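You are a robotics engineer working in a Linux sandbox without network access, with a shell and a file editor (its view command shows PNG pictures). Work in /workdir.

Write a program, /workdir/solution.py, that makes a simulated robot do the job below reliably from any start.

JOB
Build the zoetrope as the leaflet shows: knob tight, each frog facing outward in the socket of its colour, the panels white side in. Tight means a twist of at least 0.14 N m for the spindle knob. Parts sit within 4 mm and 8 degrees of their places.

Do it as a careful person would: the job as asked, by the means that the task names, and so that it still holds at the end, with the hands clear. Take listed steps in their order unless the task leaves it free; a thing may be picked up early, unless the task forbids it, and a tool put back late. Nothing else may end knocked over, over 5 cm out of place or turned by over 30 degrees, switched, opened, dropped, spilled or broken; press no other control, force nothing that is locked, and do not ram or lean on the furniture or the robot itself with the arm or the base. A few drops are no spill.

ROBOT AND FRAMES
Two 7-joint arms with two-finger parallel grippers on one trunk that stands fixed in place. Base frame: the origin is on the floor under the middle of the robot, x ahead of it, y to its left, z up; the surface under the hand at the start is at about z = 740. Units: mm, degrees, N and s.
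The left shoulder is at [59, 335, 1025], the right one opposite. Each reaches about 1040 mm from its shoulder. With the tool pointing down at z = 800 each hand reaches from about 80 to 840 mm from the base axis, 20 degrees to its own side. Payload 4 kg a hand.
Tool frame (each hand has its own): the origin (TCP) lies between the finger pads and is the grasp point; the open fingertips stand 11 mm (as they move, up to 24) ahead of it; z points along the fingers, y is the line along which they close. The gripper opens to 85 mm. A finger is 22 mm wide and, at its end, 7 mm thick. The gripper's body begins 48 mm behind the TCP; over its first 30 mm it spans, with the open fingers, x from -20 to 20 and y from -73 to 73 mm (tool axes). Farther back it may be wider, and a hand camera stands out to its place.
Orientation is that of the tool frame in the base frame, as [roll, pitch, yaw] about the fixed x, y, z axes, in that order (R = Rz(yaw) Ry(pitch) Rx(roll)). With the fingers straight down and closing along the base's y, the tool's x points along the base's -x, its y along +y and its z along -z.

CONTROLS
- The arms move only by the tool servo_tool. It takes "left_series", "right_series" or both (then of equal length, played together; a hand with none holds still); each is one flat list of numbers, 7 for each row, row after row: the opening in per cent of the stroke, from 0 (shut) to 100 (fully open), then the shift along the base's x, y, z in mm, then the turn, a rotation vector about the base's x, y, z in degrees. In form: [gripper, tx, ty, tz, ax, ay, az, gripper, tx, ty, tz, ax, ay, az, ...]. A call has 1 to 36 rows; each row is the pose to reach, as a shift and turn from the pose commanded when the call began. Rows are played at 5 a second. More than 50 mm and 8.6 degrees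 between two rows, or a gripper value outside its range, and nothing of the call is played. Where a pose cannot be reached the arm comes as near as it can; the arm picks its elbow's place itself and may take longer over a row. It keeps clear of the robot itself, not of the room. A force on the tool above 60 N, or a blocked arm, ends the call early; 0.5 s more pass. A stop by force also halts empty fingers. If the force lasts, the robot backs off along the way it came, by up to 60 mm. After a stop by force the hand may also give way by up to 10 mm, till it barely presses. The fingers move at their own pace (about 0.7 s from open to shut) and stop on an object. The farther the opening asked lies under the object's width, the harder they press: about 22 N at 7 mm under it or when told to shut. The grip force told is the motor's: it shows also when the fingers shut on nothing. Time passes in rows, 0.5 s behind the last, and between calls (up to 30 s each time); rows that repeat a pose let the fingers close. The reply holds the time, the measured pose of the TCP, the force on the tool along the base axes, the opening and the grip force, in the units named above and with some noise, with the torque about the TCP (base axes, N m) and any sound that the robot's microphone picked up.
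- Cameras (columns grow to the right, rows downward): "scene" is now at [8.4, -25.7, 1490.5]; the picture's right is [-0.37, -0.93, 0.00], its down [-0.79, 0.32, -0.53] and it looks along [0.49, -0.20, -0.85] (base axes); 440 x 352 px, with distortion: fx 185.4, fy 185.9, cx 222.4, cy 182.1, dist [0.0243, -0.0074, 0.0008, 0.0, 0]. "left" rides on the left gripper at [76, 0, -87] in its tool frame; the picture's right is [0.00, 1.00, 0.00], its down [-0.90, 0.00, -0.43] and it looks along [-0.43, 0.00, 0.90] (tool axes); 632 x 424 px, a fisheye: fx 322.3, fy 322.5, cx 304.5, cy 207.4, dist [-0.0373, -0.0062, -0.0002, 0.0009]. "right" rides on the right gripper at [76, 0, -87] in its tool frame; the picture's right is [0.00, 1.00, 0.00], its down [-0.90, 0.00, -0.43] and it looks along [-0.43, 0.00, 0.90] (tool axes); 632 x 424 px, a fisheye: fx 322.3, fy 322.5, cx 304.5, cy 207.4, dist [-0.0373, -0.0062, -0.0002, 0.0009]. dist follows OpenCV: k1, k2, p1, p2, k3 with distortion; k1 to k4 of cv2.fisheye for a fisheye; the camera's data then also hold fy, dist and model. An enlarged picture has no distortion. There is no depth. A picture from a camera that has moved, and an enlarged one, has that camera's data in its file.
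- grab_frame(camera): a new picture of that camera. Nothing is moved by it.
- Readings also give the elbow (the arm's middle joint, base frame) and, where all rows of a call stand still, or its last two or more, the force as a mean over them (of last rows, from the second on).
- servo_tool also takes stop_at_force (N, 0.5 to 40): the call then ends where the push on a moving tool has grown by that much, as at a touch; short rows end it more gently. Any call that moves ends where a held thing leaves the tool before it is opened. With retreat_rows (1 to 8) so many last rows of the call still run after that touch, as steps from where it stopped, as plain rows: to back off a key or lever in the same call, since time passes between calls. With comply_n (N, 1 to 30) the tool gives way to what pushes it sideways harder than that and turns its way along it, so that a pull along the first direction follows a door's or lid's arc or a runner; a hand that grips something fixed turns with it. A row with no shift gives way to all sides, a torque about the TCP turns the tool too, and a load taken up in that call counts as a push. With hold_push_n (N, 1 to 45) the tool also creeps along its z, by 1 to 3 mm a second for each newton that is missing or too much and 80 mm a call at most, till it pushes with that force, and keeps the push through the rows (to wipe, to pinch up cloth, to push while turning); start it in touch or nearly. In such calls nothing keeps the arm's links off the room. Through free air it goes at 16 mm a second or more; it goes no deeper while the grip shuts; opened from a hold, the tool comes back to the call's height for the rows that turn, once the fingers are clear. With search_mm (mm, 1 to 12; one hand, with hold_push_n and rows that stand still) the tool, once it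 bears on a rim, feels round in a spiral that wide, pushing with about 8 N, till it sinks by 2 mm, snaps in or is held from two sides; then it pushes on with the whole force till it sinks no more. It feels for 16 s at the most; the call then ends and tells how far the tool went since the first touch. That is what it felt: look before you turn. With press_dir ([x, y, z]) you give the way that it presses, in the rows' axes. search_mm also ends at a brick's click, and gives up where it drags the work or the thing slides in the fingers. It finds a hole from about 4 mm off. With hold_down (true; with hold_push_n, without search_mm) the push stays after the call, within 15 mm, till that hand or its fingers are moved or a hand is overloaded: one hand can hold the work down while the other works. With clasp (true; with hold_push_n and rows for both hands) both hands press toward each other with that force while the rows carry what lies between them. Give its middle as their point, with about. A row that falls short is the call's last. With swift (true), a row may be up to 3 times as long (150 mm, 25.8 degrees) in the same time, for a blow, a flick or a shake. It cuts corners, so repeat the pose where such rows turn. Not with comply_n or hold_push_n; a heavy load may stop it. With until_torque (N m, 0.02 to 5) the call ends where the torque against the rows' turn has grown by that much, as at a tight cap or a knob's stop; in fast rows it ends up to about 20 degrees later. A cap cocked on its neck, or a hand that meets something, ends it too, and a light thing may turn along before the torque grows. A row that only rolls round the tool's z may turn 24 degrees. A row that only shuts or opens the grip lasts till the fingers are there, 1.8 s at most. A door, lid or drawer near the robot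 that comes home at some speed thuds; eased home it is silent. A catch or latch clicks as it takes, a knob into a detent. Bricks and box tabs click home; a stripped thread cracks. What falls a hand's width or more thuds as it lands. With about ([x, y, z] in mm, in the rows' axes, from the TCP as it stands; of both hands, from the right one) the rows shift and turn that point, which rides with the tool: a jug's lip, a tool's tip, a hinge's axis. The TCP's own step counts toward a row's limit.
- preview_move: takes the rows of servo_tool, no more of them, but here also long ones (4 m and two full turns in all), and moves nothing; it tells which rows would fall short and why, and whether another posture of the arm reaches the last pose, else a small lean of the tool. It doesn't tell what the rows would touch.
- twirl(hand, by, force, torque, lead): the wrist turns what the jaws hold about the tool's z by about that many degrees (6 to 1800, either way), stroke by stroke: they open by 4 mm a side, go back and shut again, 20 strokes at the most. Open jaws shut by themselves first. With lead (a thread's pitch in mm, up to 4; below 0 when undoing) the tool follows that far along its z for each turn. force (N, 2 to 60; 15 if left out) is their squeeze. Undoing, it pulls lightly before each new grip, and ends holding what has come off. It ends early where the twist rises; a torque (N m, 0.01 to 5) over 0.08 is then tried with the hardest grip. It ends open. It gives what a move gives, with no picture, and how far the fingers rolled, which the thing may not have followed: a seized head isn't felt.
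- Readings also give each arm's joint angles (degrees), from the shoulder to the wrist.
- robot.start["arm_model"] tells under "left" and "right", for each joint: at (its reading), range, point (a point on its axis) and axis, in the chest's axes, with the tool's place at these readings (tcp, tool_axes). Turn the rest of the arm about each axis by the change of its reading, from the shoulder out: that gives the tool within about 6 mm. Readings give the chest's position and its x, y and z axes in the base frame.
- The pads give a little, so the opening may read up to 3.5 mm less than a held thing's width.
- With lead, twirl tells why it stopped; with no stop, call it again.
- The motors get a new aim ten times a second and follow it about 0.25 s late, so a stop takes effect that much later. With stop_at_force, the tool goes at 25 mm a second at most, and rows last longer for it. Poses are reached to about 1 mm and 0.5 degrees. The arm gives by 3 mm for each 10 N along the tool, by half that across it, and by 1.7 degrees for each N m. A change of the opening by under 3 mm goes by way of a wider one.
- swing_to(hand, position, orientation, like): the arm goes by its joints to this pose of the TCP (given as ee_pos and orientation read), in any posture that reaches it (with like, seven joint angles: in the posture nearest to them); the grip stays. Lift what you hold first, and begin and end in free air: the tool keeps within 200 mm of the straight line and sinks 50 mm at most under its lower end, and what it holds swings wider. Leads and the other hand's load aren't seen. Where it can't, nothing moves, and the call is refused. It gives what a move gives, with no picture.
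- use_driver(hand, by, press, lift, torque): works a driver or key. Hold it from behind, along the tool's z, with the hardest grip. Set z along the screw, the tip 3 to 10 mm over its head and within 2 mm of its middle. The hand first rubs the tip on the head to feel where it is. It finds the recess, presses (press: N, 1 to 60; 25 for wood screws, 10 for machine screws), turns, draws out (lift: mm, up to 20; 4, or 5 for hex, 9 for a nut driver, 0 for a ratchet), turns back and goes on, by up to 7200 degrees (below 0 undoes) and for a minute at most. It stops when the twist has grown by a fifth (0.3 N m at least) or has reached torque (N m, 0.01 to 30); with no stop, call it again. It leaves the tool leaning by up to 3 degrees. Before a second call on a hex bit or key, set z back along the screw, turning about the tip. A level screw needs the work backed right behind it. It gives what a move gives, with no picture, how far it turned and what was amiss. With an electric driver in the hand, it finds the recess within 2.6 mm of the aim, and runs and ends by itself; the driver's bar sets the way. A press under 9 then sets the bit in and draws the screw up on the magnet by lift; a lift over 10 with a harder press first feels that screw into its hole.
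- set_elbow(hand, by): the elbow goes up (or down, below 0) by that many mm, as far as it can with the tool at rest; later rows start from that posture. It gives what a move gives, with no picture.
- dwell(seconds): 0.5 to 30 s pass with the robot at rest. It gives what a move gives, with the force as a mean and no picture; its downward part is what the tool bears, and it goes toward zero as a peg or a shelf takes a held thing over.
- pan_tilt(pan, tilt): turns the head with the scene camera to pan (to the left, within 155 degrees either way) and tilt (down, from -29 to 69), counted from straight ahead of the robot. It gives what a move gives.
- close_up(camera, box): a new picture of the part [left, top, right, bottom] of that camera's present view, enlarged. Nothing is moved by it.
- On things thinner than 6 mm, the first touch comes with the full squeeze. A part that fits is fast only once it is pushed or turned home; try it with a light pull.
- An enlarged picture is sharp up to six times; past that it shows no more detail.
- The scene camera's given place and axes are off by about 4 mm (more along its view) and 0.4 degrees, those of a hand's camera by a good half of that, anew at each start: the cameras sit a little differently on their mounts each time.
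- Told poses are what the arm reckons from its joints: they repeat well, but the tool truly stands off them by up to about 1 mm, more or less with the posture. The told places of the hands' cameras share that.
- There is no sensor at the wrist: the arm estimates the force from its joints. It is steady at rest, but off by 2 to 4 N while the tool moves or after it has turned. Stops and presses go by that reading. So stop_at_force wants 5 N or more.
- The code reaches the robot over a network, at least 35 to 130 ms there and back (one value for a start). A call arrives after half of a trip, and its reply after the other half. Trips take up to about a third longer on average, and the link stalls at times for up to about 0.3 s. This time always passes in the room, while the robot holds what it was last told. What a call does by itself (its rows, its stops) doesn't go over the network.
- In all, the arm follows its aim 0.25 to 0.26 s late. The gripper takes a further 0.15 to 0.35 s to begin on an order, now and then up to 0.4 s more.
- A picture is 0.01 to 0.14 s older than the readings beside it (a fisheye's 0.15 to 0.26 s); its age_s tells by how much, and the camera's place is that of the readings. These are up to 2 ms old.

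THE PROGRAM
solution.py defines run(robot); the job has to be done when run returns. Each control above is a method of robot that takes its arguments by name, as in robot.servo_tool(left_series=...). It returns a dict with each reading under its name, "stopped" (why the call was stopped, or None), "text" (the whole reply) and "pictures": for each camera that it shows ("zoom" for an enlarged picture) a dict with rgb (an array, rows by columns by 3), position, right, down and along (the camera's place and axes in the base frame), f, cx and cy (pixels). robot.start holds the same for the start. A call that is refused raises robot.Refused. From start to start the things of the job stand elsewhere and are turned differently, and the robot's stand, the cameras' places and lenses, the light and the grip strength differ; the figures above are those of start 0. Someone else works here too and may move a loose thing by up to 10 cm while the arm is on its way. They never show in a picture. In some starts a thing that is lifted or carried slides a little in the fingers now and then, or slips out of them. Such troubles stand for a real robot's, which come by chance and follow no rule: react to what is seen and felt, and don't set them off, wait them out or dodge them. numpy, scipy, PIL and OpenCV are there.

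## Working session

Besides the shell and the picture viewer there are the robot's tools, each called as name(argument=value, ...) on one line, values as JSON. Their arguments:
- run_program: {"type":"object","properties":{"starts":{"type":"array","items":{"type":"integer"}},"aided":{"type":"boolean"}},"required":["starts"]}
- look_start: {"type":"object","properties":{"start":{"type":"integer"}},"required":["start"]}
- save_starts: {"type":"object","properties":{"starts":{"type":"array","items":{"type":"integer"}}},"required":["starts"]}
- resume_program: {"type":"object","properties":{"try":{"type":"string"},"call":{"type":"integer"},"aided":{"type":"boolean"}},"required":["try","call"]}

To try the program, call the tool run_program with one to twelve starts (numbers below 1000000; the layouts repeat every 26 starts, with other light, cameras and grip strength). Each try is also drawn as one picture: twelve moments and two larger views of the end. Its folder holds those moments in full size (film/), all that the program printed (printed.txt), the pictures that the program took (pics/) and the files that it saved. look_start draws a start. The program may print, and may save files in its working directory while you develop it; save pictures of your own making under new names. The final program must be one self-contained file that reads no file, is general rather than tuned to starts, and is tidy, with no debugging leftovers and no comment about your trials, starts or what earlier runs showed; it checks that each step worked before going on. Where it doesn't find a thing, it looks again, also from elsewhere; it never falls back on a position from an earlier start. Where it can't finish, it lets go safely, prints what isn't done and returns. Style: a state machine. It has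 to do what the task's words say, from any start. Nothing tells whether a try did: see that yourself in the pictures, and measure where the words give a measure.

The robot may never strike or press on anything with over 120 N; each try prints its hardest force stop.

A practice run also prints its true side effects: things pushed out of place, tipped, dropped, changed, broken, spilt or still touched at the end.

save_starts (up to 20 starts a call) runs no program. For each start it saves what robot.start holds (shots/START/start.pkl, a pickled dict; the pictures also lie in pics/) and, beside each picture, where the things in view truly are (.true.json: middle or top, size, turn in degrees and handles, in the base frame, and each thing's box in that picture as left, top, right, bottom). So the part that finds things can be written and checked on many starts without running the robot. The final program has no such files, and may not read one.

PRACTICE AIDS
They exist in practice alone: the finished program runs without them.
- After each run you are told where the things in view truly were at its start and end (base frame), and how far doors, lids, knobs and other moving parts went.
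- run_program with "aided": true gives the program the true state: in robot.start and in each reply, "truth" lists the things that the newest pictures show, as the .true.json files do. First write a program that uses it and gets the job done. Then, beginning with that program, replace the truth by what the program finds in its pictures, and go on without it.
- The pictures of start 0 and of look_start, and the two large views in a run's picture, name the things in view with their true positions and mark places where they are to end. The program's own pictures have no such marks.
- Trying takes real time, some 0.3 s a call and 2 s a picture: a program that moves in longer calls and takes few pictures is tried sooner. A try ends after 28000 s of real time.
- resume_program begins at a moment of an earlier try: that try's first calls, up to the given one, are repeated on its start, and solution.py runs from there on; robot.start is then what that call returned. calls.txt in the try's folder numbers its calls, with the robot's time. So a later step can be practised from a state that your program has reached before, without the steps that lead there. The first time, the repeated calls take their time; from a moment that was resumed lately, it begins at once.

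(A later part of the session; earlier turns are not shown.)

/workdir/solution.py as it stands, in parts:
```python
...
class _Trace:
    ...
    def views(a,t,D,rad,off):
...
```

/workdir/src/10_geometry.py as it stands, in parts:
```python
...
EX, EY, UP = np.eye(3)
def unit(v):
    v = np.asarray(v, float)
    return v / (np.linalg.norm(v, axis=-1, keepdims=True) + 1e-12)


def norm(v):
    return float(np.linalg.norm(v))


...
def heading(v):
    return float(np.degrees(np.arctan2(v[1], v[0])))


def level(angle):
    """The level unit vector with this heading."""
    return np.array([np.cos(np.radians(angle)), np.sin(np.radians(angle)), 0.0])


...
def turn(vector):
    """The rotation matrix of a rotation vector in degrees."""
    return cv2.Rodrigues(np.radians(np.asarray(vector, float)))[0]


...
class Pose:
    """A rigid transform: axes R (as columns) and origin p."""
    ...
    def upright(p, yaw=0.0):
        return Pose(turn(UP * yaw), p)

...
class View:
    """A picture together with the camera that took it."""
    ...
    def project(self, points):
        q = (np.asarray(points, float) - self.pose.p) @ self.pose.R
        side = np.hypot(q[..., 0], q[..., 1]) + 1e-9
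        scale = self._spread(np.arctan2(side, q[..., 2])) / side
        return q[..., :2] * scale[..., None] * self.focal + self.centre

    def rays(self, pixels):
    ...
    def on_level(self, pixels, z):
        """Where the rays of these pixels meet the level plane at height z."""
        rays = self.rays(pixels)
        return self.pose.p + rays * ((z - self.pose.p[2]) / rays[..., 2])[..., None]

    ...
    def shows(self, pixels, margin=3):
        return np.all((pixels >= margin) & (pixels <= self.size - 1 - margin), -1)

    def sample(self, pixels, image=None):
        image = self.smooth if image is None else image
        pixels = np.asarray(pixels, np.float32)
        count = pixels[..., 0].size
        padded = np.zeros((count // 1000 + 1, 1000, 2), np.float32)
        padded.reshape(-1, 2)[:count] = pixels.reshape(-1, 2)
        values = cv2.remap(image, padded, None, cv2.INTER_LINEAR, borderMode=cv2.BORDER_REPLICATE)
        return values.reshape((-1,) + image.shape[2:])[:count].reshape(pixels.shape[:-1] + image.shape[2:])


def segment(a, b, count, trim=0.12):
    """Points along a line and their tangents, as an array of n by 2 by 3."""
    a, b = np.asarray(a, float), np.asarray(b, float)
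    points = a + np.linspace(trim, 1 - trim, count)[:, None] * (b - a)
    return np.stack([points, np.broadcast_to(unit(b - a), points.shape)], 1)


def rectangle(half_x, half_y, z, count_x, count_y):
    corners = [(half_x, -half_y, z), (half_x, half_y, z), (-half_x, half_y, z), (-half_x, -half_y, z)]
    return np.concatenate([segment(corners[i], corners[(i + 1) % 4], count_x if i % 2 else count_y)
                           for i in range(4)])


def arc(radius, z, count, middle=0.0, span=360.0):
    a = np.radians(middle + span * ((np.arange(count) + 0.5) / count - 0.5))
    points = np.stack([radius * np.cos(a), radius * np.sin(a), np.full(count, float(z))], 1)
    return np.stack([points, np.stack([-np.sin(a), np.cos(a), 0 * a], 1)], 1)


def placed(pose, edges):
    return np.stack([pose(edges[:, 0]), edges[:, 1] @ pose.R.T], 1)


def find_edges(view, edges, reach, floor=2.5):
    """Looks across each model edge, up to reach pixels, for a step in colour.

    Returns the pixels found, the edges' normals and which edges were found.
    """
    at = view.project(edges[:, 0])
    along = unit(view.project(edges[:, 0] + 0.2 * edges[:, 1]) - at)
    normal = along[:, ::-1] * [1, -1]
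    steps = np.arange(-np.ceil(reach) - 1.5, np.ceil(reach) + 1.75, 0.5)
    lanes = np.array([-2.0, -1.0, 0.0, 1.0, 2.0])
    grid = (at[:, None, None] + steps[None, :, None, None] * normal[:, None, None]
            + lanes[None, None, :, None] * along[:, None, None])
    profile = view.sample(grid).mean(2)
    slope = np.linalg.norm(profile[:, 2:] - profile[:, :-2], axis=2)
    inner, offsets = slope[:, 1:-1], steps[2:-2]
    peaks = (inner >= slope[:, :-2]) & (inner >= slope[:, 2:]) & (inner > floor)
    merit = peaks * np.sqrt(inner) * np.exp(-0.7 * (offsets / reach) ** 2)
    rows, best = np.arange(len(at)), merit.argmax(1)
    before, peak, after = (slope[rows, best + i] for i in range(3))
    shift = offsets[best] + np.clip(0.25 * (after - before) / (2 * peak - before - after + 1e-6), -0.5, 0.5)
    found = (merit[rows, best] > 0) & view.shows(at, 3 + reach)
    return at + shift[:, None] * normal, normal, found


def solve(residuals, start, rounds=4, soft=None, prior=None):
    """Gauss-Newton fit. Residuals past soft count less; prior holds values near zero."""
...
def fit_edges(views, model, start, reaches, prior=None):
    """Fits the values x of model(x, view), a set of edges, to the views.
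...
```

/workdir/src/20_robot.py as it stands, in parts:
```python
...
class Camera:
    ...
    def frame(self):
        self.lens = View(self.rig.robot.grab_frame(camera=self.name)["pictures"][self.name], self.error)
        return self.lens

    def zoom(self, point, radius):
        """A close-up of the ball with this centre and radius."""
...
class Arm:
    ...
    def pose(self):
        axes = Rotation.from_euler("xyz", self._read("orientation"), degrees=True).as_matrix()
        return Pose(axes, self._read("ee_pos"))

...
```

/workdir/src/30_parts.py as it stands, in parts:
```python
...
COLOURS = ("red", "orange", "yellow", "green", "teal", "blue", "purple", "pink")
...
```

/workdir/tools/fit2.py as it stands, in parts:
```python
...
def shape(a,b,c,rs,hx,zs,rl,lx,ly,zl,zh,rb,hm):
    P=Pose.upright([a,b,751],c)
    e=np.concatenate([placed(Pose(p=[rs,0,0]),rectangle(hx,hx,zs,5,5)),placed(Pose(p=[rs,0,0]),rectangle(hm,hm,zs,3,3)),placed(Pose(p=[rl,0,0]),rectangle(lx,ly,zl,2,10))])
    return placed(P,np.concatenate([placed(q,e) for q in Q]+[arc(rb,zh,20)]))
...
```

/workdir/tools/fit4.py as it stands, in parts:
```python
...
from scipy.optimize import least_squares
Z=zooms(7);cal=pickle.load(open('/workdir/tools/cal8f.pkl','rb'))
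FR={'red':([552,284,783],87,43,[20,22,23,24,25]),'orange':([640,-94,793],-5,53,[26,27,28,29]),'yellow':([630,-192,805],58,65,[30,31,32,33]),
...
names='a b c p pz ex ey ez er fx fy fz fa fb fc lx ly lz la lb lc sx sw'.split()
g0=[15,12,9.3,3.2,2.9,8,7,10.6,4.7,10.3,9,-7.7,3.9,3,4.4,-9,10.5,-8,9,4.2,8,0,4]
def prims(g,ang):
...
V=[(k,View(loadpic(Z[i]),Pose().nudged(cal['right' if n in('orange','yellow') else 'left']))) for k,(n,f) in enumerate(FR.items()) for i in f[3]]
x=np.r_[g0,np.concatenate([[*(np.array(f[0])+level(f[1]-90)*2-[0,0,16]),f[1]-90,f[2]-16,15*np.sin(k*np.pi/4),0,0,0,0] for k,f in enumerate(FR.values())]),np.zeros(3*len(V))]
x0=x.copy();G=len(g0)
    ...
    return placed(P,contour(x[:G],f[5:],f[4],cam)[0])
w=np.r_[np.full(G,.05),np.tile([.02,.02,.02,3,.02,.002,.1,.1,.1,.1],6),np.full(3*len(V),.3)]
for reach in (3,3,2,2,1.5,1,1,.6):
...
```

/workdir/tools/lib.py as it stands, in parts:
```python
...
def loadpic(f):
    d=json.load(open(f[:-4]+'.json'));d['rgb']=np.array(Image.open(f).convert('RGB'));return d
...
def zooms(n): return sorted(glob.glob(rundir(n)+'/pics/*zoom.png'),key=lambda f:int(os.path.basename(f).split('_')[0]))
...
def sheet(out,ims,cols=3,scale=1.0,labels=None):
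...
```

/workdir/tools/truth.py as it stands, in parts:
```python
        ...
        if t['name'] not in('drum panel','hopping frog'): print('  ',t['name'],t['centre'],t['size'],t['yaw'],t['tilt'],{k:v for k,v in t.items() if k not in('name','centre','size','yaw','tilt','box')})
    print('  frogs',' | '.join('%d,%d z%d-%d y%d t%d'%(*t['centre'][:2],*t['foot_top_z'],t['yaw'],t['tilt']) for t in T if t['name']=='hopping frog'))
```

View /workdir/pics/a.png

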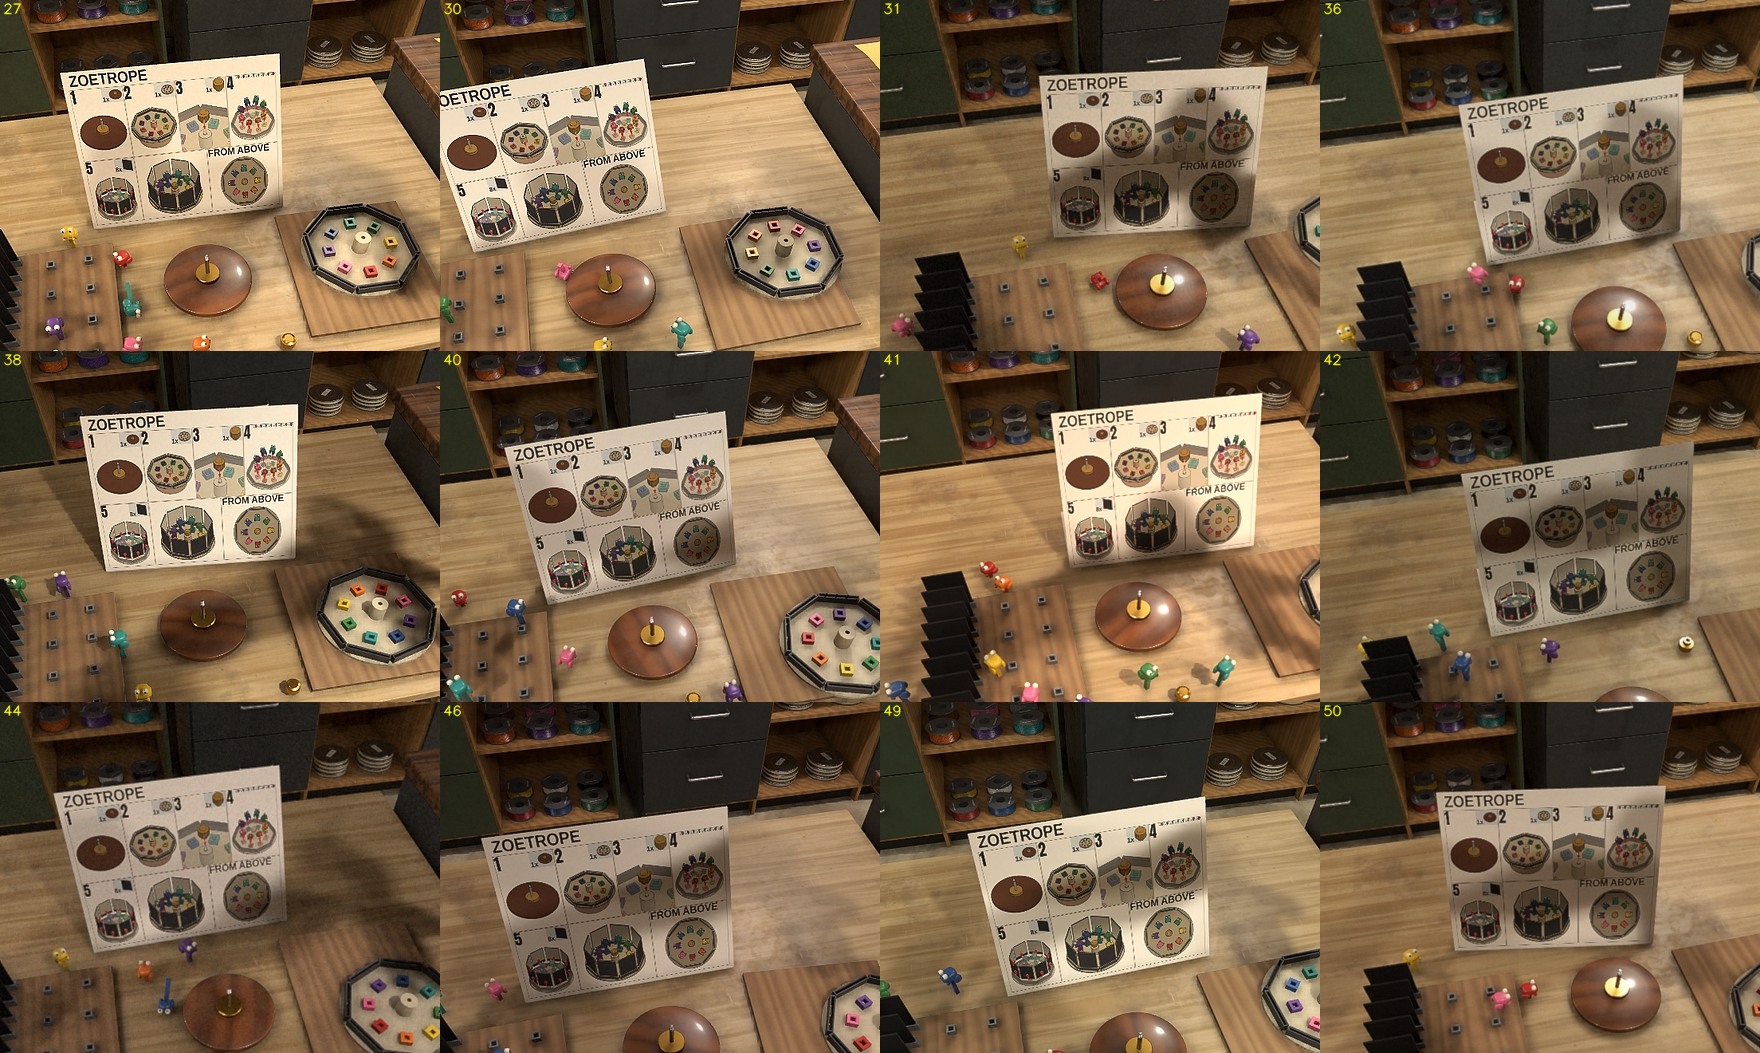

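```bash
cd /workdir && grep -h -B4 "fell short\|stopped" runs/014_start4[26]/printed.txt | grep -v close_up| sed 's/ F\[.*w85[^ ]*//; s/ w[0-9]* servo//' | cut -c1-420; cd tools; cat >> lib.py <<'EOF'
def dataset(n=14):
    for d in sorted(glob.glob('/workdir/runs/%03d_*'%n)):
        Z=sorted(glob.glob(d+'/pics/*zoom.png'));D=pickle.load(open(d+'/data.pkl','rb'));D['dir']=d;D['start']=int(d.split('start')[1]);D['Z']=Z
        D['view']=lambda i,D=D:View(loadpic(D['Z'][i]),Pose(*D['cal'][D['log'][i][1]][:2]) if D['log'][i][1]!='scene' else Pose())
        yield D
EOF
python3 -c "
from lib import *
ims=[];lab=[]
for D in dataset():
  if D['start'] in (30,42,46,50,38,41):
    X,Y=np.meshgrid(np.arange(950,50,-2.),np.arange(700,-900,-2.),indexing='ij');G=np.stack([X,Y,0*X+745],-1);im=np.zeros(G.shape,np.uint8);best=np.full(X.shape,-1.)
    for i in range(9):
        v=D['view'](i);p=v.project(G);q=np.minimum(p,v.size-1-p).min(-1)*(1 if i<8 else 1e-4);m=(q>best)&(q>0);im[m]=v.sample(p,v.rgb)[m];best[m]=q[m]
    ims.append(im);lab.append(D['start'])
sheet('a',ims,3,.75,lab)"
```

```text
['drum panel', 'hopping frog', 'zoetrope foot', 'zoetrope platter']
  #16 t22.5 r [305.6,-599.7,944.5] [179.7,-0.3,-47.7] q[-175,-46,-85,108,-47,80,54]  
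  #18 t23.4 r [305.7,-599.7,944.7] [179.7,-0.3,-47.7] q[-175,-46,-85,108,-47,80,54]  {'right hand out of reach,approached as far as the arm can': 'row 1 (row 1: joint 1 at its end (1 is at the shoulder); short by 32.0 mm and 1.0 degrees)'}
the right arm fell short by 61 mm and 0 degrees
--
  #29 t38.1 r [249.7,-314.6,1069.0] [-179.8,0.0,19.2] q[-30,-18,-22,115,-7,81,29]  
  #30 t40.9 r [250.0,-550.0,1084.8] [-179.9,0.0,-45.1] q[-50,-2,0,101,0,80,4]  
  #31 grab_frame right z14
  #32 t43.1 l [163.1,377.9,956.3] [179.8,-0.3,6.0] q[-48,-23,-12,140,-5,62,33]  {'left hand out of reach,approached as far as the arm can': "row 7 (row 7: the arm would meet the robot's body; short by 24.0 mm and 4.0 degrees)"}
the left arm fell short by 75 mm and 12 degrees
  #34 t44.2 l [163.4,378.3,956.6] [179.7,-0.2,6.2] q[-48,-23,-12,140,-5,63,33]  {'left hand out of reach,approached as far as the arm can': "row 1 (row 1: the arm would meet the robot's body; short by 22.0 mm and 2.0 degrees)"}
the left arm fell short by 147 mm and 13 degrees
```

View /workdir/pics/a.png

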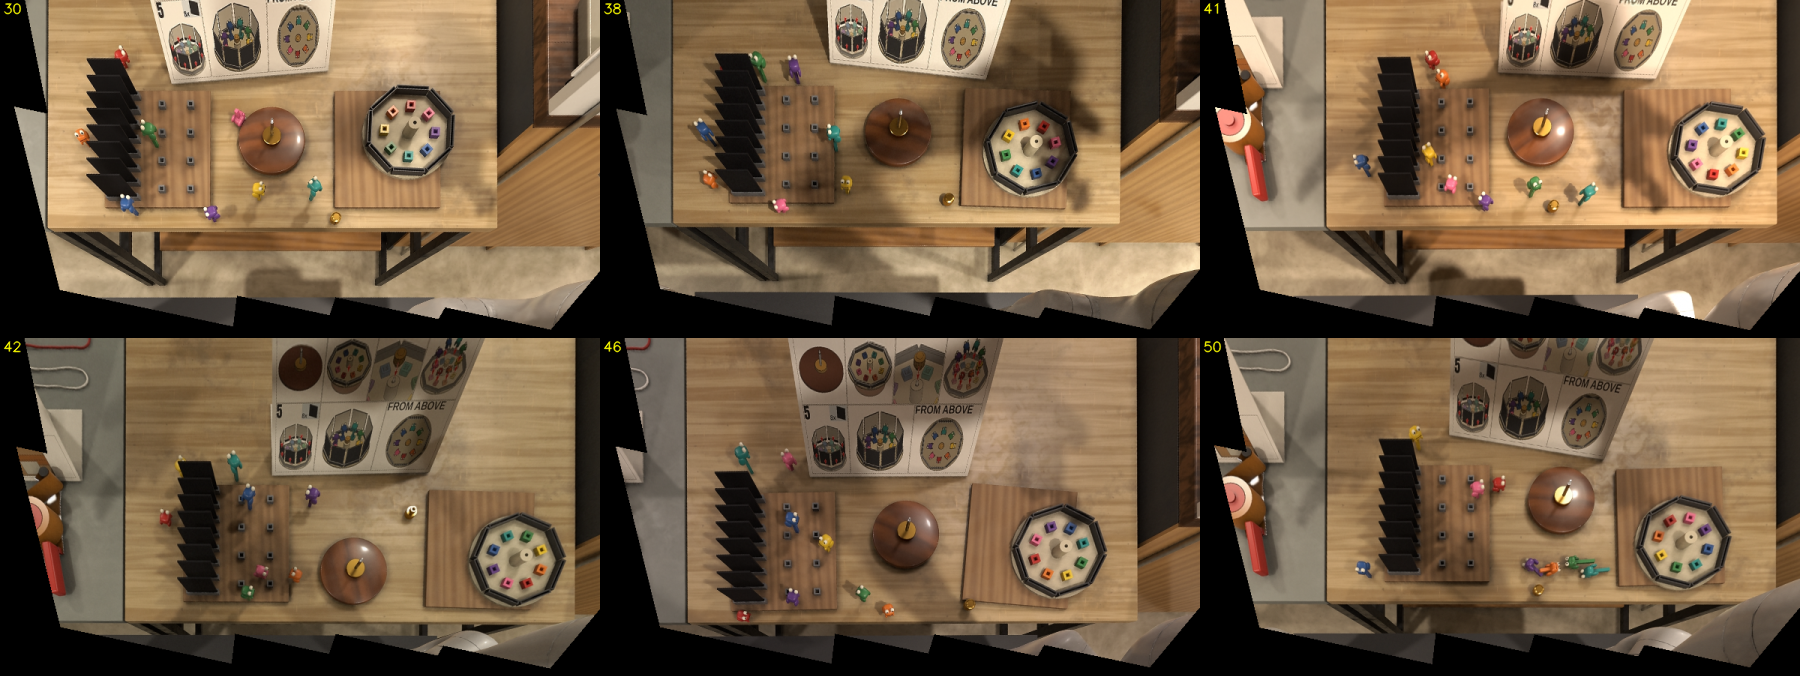

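```bash
cd /workdir/tools; cat >> lib.py <<'EOF'
HT={43:0,53:1,65:2,75:3,79:4,72:5,60:6,48:7}
EOF
cat > c1.py <<'EOF'
from lib import *
W=np.full((2,700,900,3),40,np.uint8)
def plot(k,px,col=None):
    px=px.reshape(-1,3).astype(float);L=np.log(px+8);u=L[:,0]-L[:,1];v=L[:,2]-L[:,1]
    x=np.clip(400+u*200,0,899).astype(int);y=np.clip(250-v*200,0,699).astype(int)
    W[k][y,x]=np.clip(px*255/px.max(1,keepdims=True).clip(1),0,255) if col is None else col
rows={}
for D in dataset():
    for i,(n,s,t) in enumerate(D['log']):
        if n=='hopping frog' and D['log'][i-1][2] is t:
            v=D['view'](i);k=HT[int(t['size'][2])]
            plot(0,v.smooth[::12,::12])
            if t['tilt']<5:
                c=np.array(t['centre']);c[2]=t['foot_top_z'][1]-14;c-=level(t['yaw']-90)*3;p=v.project(c).astype(int)
                if v.shows(p,30):
                  px=v.smooth[p[1]-20:p[1]+20,p[0]-20:p[0]+20].reshape(-1,3);m=np.median(px,0);bg=np.median(v.smooth.reshape(-1,3)[::50],0)
                  uv=lambda m:(np.log(m+8)-np.log(m[1]+8))[[0,2]]
                  rows.setdefault(k,[]).append(np.r_[uv(m),m.max(),uv(bg)])
        if n=='survey' and i in(1,2,4,5,6): plot(1,D['view'](i).smooth[::4,::4])
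for k in sorted(rows): r=np.array(rows[k]);print(COLOURS[k],len(r),r.min(0),np.median(r,0),r.max(0))
for w in W:
    for g in np.arange(-2,2.6,.5):
        cv2.line(w,(int(400+g*200),0),(int(400+g*200),699),(90,90,90));cv2.line(w,(0,int(250-g*200)),(899,int(250-g*200)),(90,90,90))
        cv2.putText(w,str(g),(int(402+g*200),690),0,.4,(255,255,255));cv2.putText(w,str(g),(2,int(248-g*200)),0,.4,(255,255,255))
sheet('a',list(W),2,1)
EOF
python3 c1.py
```

```text
red 11 [ 1.02 -0.21 85.77  0.11 -0.39] [  1.12  -0.17 187.69   0.22  -0.35] [  1.19  -0.09 225.27   0.33  -0.21]
orange 11 [  0.45  -0.88 170.51   0.18  -0.4 ] [  0.58  -0.76 224.78   0.22  -0.36] [  0.67  -0.51 254.26   0.33  -0.3 ]
yellow 11 [  0.1   -1.46 149.91   0.14  -0.42] [  0.21  -1.19 188.47   0.24  -0.37] [  0.29  -0.21 254.67   0.28  -0.3 ]
green 11 [-0.61 -0.6  92.42  0.15 -0.44] [ -0.53  -0.54 132.18   0.23  -0.34] [  0.07  -0.19 178.08   0.26  -0.31]
teal 10 [-0.85 -0.19 72.94  0.1  -0.42] [ -0.77  -0.1  124.27   0.21  -0.34] [ -0.72  -0.04 152.85   0.26  -0.28]
blue 11 [-0.39  0.36 97.43  0.16 -0.36] [ -0.34   0.38 128.6    0.23  -0.32] [ -0.3    0.44 163.83   0.28  -0.22]
purple 11 [ 0.33  0.45 95.76  0.15 -0.4 ] [  0.42   0.55 124.29   0.27  -0.33] [  0.48   0.62 161.01   0.28  -0.26]
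```

View /workdir/pics/a.png

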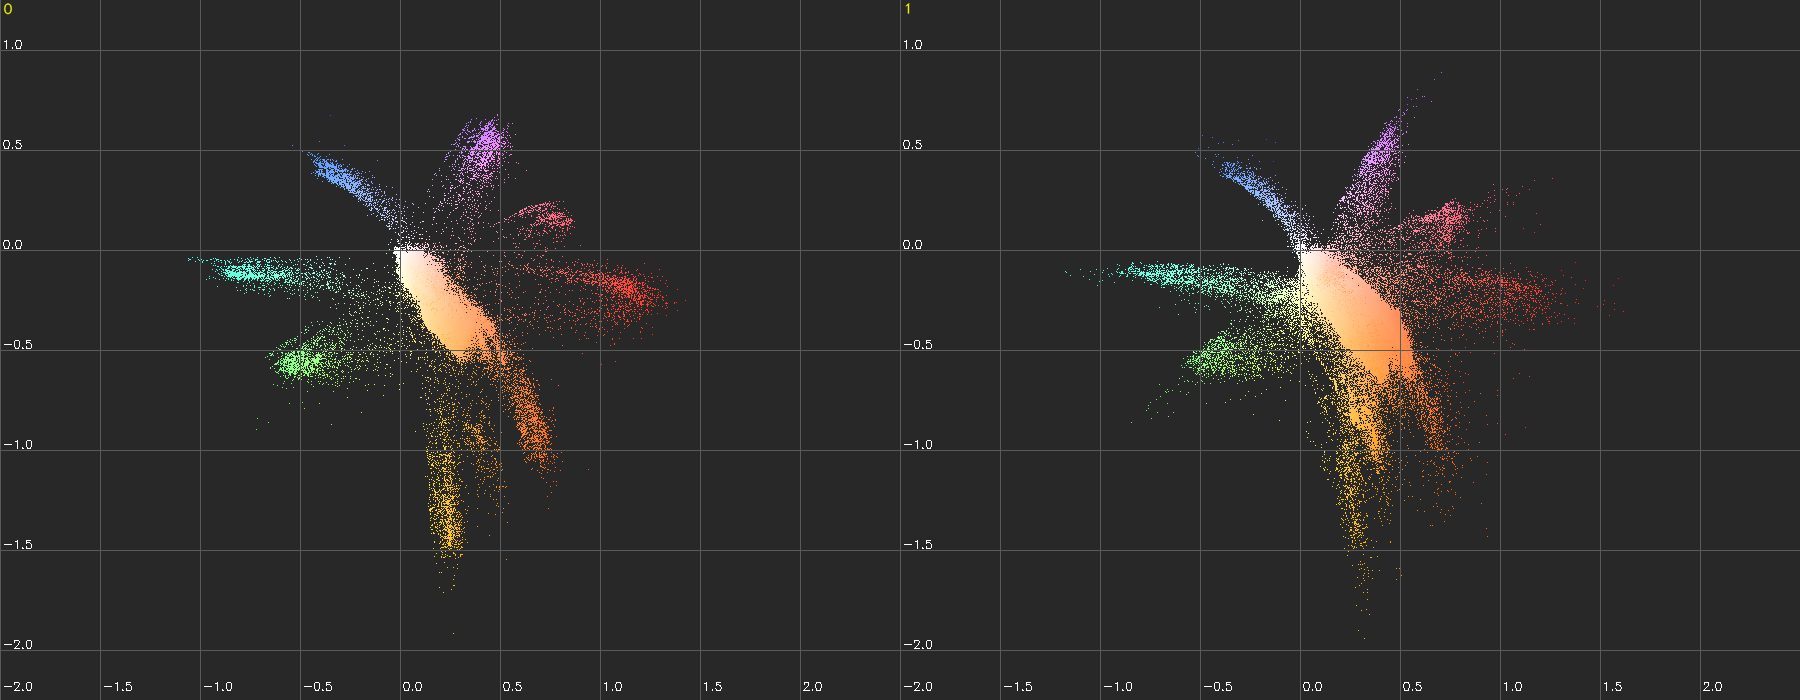

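```bash
cd /workdir/tools; python3 - <<'EOF'
s=open('fit4.py').read()
s=s.replace("Z=zooms(7)","Z=zooms(13)")
i=s.index("FR={");j=s.index("names=")
s=s[:i]+"FR={'purple':([478,89,813],6,62,[0,2,3,4,5]),'pink':([383,297,790],128,50,[31,32,33,34,35,36])}\n"+s[j:]
s=s.replace("g0=[15,12,9.3,3.2,2.9,8,7,10.6,4.7,10.3,9,-7.7,3.9,3,4.4,-9,10.5,-8,9,4.2,8,0,4]","g0=[15.3,12.35,9.45,3.2,2.9,8,7,10.7,4.7,10.5,9,-7.9,3.8,2.85,4.5,-9,10.5,-8,9,4.2,8,-.9,4]")
s=s.replace("15*np.sin(k*np.pi/4)","-10").replace("G+60","G+20").replace("np.full(G,.05)","np.full(G,10)").replace(".1,.1,.1,.1],6)",".1,.1,.1,.1],2)")
s=s[:s.index("sheet(")]
open('fit7.py','w').write(s)
EOF
python3 fit7.py | tail -4
cat > g2.py <<'EOF'
from lib import *
for D in dataset():
    if D['start']==27:
        v=D['view'](8);px=np.array([[93,228],[282,206],[279,54],[61,69.]])
        b=v.on_level(px[:2],740);w=unit(b[0]-b[1]);print(b,norm(b[0]-b[1]))
        for i,j in((3,0),(2,1)):
            r=v.rays(px[i]);t=((b[j]-v.pose.p)@w)/(r@w);print(v.pose.p+t*r-b[j])
    if D['start'] in(27,38,31,46):
        v=D['view'](8)
        def model(x,view): return placed(Pose.upright([x[0],x[1],740],x[2])@Pose(turn(EY*(x[3]-90)))@Pose(p=EX*x[5]/2),rectangle(x[5]/2,x[4]/2,0,20,20))
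        px={27:[[93,228],[282,206]],38:[[105,219],[294,207]],31:[[173,237],[369,234]],46:[[85,300],[289,269]]}[D['start']]
        b=v.on_level(np.array(px,float),740)
        x,sh=fit_edges([v],model,[*b.mean(0)[:2],heading(b[0]-b[1])-90,20,norm(b[0]-b[1]),300],(20,12,6,3));print(x,sh)
    if D['start']==38:
        ims=[D['view'](i).rgb for i in range(len(D['log'])-4,len(D['log']))]
        X,Y=np.meshgrid(np.arange(760,360,-.66),np.arange(420,20,-.66),indexing='ij');G=np.stack([X,Y,0*X+762],-1)
        v=View(loadpic(sorted(glob.glob(D['dir']+'/pics/*left.png'))[1]),Pose(*D['cal']['left'][:2]))
        im=v.sample(v.project(G),v.rgb)
        for g in range(0,400,50): cv2.line(im,(0,int(g/.66)),(606,int(g/.66)),(0,255,0));cv2.line(im,(int(g/.66),0),(int(g/.66),606),(0,255,0))
        sheet('a',ims[:2]+[im],3,1)
EOF
python3 g2.py
```

```text
0.6 0.09346933521808237
{'a': 15.31, 'b': 12.35, 'c': 9.45, 'p': 3.21, 'pz': 2.9, 'ex': 8.0, 'ey': 7.01, 'ez': 10.7, 'er': 4.69, 'fx': 10.51, 'fy': 9.0, 'fz': -7.91, 'fa': 3.81, 'fb': 2.86, 'fc': 4.5, 'lx': -9.0, 'ly': 10.49, 'lz': -8.0, 'la': 9.0, 'lb': 4.19, 'lc': 8.0, 'sx': -0.93, 'sw': 4.0}
purple [478.37  86.32 796.8  -83.86  45.61 -11.83] leg c -8.8006716512557 -9.754353871525604 r 8.918963924710821 10.133819163146281
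pink [384.98 296.98 773.93  38.02  33.57 -10.37] leg c -8.867368427860265 -7.97691380572648 r 8.874426057660365 8.051240193752827
[[ 772.56  120.28  740.  ]
 [ 751.82 -300.03  740.  ]] 420.8274457804439
[176.77  -8.72 252.93]
[143.25  -7.07 263.43]
[760.65 -90.98  -2.75  29.69 421.15 302.12] 1.0
[ 679.8  -262.17   -7.66   28.91  427.03  276.93] 0.95
[ 766.13 -120.31   -6.1    29.68  421.68  302.26] 0.9875
[585.54 -68.79   0.24  30.22 423.64 303.62] 1.0
```

View /workdir/pics/a.png

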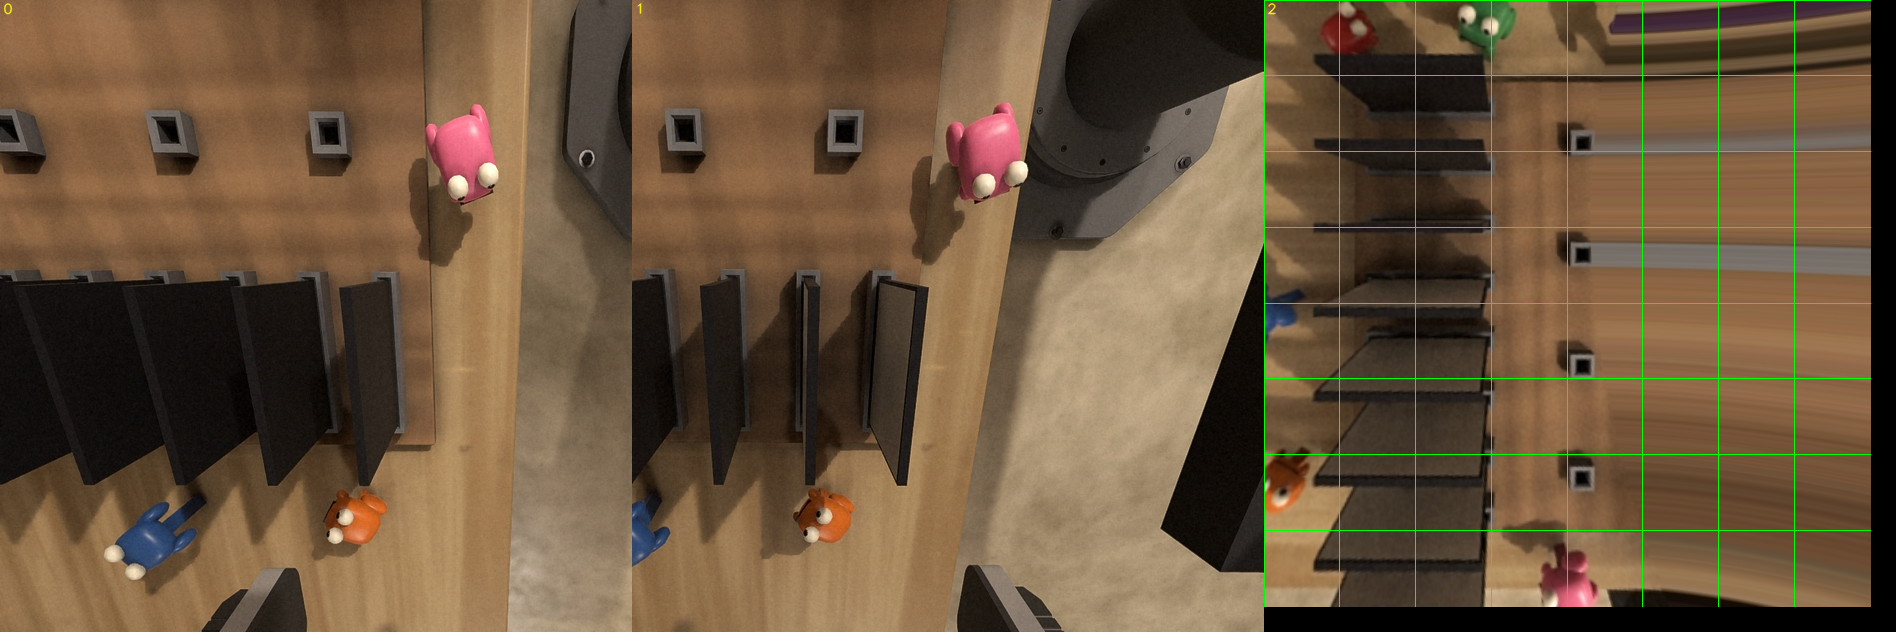

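```bash
cd /workdir
cat > src/00_head.py <<'EOF'
"""Builds the zoetrope: platter on the spindle, knob tight, eight frogs, eight panels.

Every part is found in the head camera's survey, measured from close by with a
hand camera, picked up, measured again in the hand, lowered until it is felt to
be home, and checked in a last picture. The state machine is at the end.
Units are mm, degrees and N.
"""

import copy
import itertools
from collections import namedtuple
from enum import Enum, auto

import cv2
import numpy as np
from scipy.spatial.transform import Rotation
EOF
python3 - <<'EOF'
s=open('/workdir/src/10_geometry.py').read()
s=s.replace('''        return values.reshape((-1,) + image.shape[2:])[:count].reshape(pixels.shape[:-1] + image.shape[2:])
''','''        return values.reshape((-1,) + image.shape[2:])[:count].reshape(pixels.shape[:-1] + image.shape[2:])

    def showing(self, mask):
        """The same camera with a mask for its picture."""
        twin = copy.copy(self)
        twin.smooth = cv2.GaussianBlur(np.dstack([mask, mask]).astype(np.float32) * 100, (0, 0), 1.0)
        return twin

    def around(self, point, radius, scale):
        """The part of the picture around a point, with so many pixels per mm there."""
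        along = unit(point - self.pose.p)
        right = unit(np.cross(self.pose.R[:, 1], along))
        size = int(2 * radius * scale)
        return redrawn([self], right, along, scale * norm(point - self.pose.p), [size / 2] * 2, [size] * 2)


def redrawn(views, right, along, focal, centre, size):
    """Views taken from one place, joined into the picture of another camera there."""
    picture = dict(rgb=np.zeros((size[1], size[0], 3), np.uint8), position=views[0].pose.p, right=right,
                   down=np.cross(along, right), along=along, f=focal, cx=centre[0], cy=centre[1])
    grid = np.stack(np.meshgrid(np.arange(size[0]), np.arange(size[1])), -1)
    rays = View(picture).rays(grid)
    inmost = np.zeros(grid.shape[:2])
    for view in views:
        corners = view.rays(view.size * np.array([(0, 0), (0, 1), (1, 0), (1, 1)]))
        near = np.nonzero(rays @ view.pose.R[:, 2] > (corners @ view.pose.R[:, 2]).min())
        pixels = view.project(view.pose.p + rays[near])
        depth = np.minimum(pixels, view.size - 1 - pixels).min(-1)
        better = depth > inmost[near]
        where = near[0][better], near[1][better]
        picture["rgb"][where], inmost[where] = view.sample(pixels[better], view.rgb), depth[better]
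    return View(picture)


def meeting_point(views, pixels):
    """The point nearest to one ray from each view."""
    across = [np.eye(3) - np.outer(ray, ray) for ray in (view.rays(at) for view, at in zip(views, pixels))]
    return np.linalg.solve(sum(across) + 1e-9 * np.eye(3), sum(a @ view.pose.p for a, view in zip(across, views)))
''')
s=s.replace('''def find_edges(view''','''def globe(count):
    """So many directions, evenly spread."""
    k = np.arange(count) + 0.5
    z, a = 1 - 2 * k / count, k * np.pi * (3 - np.sqrt(5))
    return np.stack([np.sqrt(1 - z * z) * np.cos(a), np.sqrt(1 - z * z) * np.sin(a), z], 1)


def lump(centre, radii, count, power=2.0):
    """Points on an ellipsoid; a higher power makes it more like a box."""
    directions = globe(count)
    return np.add(centre, np.multiply(radii, directions / np.linalg.norm(directions, power, 1, keepdims=True)))


def block(xs, ys, zs):
    return np.array(list(itertools.product(xs, ys, zs)), float)


class Outline:
    """The outline in a view of a convex body, given as points in its own frame."""

    def __init__(self, cloud, pose, view):
        pixels = view.project(pose(cloud))
        corners = cv2.convexHull(pixels.astype(np.float32), returnPoints=False)[:, 0]
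        self.pixels, self.points = pixels[corners], cloud[corners]

    def covers(self, pixels, margin=0.0):
        along = unit(np.roll(self.pixels, -1, 0) - self.pixels)
        offset = pixels[:, None] - self.pixels
        return (along[:, 0] * offset[..., 1] - along[:, 1] * offset[..., 0]).min(1) > -margin

    def edges(self, spacing):
        """Edges along the outline, so many pixels apart."""
        lengths = np.linalg.norm(np.roll(self.pixels, -1, 0) - self.pixels, axis=1)
        marks = np.r_[0, np.cumsum(lengths)]
        part, side = np.modf(np.interp(np.arange(spacing / 2, marks[-1], spacing), marks, np.arange(len(marks))))
        side = side.astype(int)
        steps = (np.roll(self.points, -1, 0) - self.points)[side]
        return np.stack([self.points[side] + part[:, None] * steps, unit(steps)], 1)

    def fill(self, image, value=1):
        return cv2.fillConvexPoly(image, np.round(self.pixels * 16).astype(np.int32), value, shift=4)


def find_edges(view''')
s+='''

def solid(xs, ys, zs, rounding=0.0, frame=Pose()):
    """A box with rounded upright edges, as one row: axes, middle, half sizes, rounding."""
    spans = np.array([xs, ys, zs], float)
    return np.r_[frame.R.ravel(), frame(spans.mean(1)), np.ptp(spans, axis=1) / 2, rounding][None]


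def post(radius, low, high):
    return solid((-radius, radius), (-radius, radius), (low, high), radius)


def moved(pose, solids):
    axes = pose.R @ solids[:, :9].reshape(-1, 3, 3)
    return np.c_[axes.reshape(-1, 9), pose(solids[:, 9:12]), solids[:, 12:]]


def distances(solids, points):
    """How far each point is from each solid; below 0 it is inside."""
    local = (points[None] - solids[:, None, 9:12]) @ solids[:, :9].reshape(-1, 3, 3)
    rounding = solids[:, None, 15]
    x, y, z = np.moveaxis(np.abs(local) - solids[:, None, 12:15], -1, 0)

    def corner(a, b):
        return np.hypot(np.maximum(a, 0), np.maximum(b, 0)) + np.minimum(np.maximum(a, b), 0)

    return corner(corner(x + rounding, y + rounding) - rounding, z)


def balls(xs, ys, zs, radius):
    """Balls that fill a box, as rows of centre and radius."""
    def spread(low, high):
        slack = max(0.0, (high - low) / 2 - radius)
        return (low + high) / 2 + np.linspace(-slack, slack, 1 + int(np.ceil(slack / (0.85 * radius) - 0.05)))

    centres = block(spread(*xs), spread(*ys), spread(*zs))
    return np.c_[centres, np.full(len(centres), radius)]


def clearance(solids, body, pose, enough=40.0):
    """The narrowest gap between solids and a body of balls at this pose, up to enough."""
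    centres = pose(body[:, :3])
    middle = (centres.min(0) + centres.max(0)) / 2
    span = (np.linalg.norm(centres - middle, axis=1) + body[:, 3]).max()
    near = solids[distances(solids, middle[None])[:, 0] < span + enough]
    return float((distances(near, centres) - body[:, 3]).min(initial=enough))
'''
open('/workdir/src/10_geometry.py','w').write(s)
EOF
git init -q 2>/dev/null; mv src/40_vision.py /tmp/old_vision.py; cp src/30_parts.py /tmp/old_parts.py
cat > src/15_colour.py <<'EOF'
# --------------------------------------------------------------------------
# Colours
# --------------------------------------------------------------------------

COLOURS = ("red", "orange", "yellow", "green", "teal", "blue", "purple", "pink")

# Each tint is the logarithm of red over green and of blue over green.
TINTS = {
    "red": [(1.05, -0.18), (0.85, -0.15)], "orange": [(0.6, -0.72), (0.68, -1.05)],
    "yellow": [(0.12, -0.8), (0.2, -1.05), (0.25, -1.4)], "green": [(-0.42, -0.53)],
    "teal": [(-0.62, -0.11)], "blue": [(-0.27, 0.3)], "purple": [(0.38, 0.45)], "pink": [(0.62, 0.14), (0.8, 0.17)],
    "brass": [(0.34, -0.8), (0.42, -1.05)],
    "plain": [(0.0, 0.0), (0.05, -0.2), (0.15, -0.45), (0.3, -0.52), (0.2, -0.1), (0.4, -0.3), (0.52, -0.44)],
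}


def tints(view):
    logs = np.log(view.smooth + 8)
    return logs[..., ::2] - logs[..., 1:2]


def _tint_table():
    names = np.array([name for name, samples in TINTS.items() for _ in samples])
    samples = np.concatenate(list(TINTS.values()))
    grid = np.stack(np.meshgrid(*[np.arange(-100, 100) / 50] * 2, indexing="ij"), -1)
    return names[np.linalg.norm(grid[:, :, None] - samples, axis=-1).argmin(-1)]


TINT_NAMES = _tint_table()


def coloured(view, *names):
    """The mask of the pixels that have one of these colours."""
    cell = np.clip(np.round(tints(view) * 50) + 100, 0, 199).astype(int)
    return np.isin(TINT_NAMES, names).astype(np.uint8)[cell[..., 0], cell[..., 1]]


def disc(diameter):
    return cv2.getStructuringElement(cv2.MORPH_ELLIPSE, (2 * int(diameter / 2) + 1,) * 2)


def centroid(mask):
    moments = cv2.moments(mask)
    return np.array([moments["m10"], moments["m01"]]) / max(moments["m00"], 1e-6)


Blob = namedtuple("Blob", "place area mask")


def blobs(view, mask, z, least, gap=2.5):
    """The patches of a mask, largest first, with place and area as if they lay at height z."""
    below = view.on_level(view.size / 2, z)
    scale = view.scale(below)
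    mask = cv2.morphologyEx(mask, cv2.MORPH_OPEN, disc(max(2.0, 1.2 * scale)))
    count, labels, stats, centres = cv2.connectedComponentsWithStats(
        cv2.morphologyEx(mask, cv2.MORPH_CLOSE, disc(gap * scale)))
    found = []
    for k in np.nonzero(stats[1:, cv2.CC_STAT_AREA] > 12)[0] + 1:
        corners = view.on_level(centres[k] + [(0, 0), (1, 0), (0, 1)], z)
        area = stats[k, cv2.CC_STAT_AREA] * (norm(corners[0] - view.pose.p) ** 2
                                             * norm(np.cross(*np.diff(unit(corners - view.pose.p), axis=0))))
        if area >= least and view.rays(centres[k])[2] < -0.3:
            found.append(Blob(corners[0], area, (labels == k) * mask))
    return sorted(found, key=lambda blob: -blob.area)
EOF
cd tools; cat > c2.py <<'EOF'
from lib import *
PAL=dict(red=(255,0,0),orange=(255,128,0),yellow=(255,255,0),green=(0,200,0),teal=(0,220,220),blue=(0,60,255),purple=(150,0,255),pink=(255,100,200),brass=(255,255,255))
def lab(v):
    im=(v.rgb.mean(2,keepdims=True)*[.5,.5,.5]).astype(np.uint8)
    for n,c in PAL.items(): im[coloured(v,n)>0]=c
    return im
if __name__=='__main__':
  ims=[];i2=[]
  for D in dataset():
    t0=time.time();vs=[D['view'](i) for i in range(8)];c=vs[0].pose.p
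    v=redrawn(vs,-EY,-UP,c[2]-740,(600-c[1],900-c[0]),(1450,750));ims.append(lab(v))
    for i,(n,s,t) in enumerate(D['log']):
        if n=='hopping frog' and D['log'][i-1][2] is t and HT[int(t['size'][2])] in(1,2,0): i2.append(lab(D['view'](i).around(np.array(t['centre']),45,2.2)))
  print(time.time()-t0)
  sheet('a',ims,3,.43);sheet('b',i2,9)
EOF
python3 c2.py
```

```text
2.7264158725738525
```

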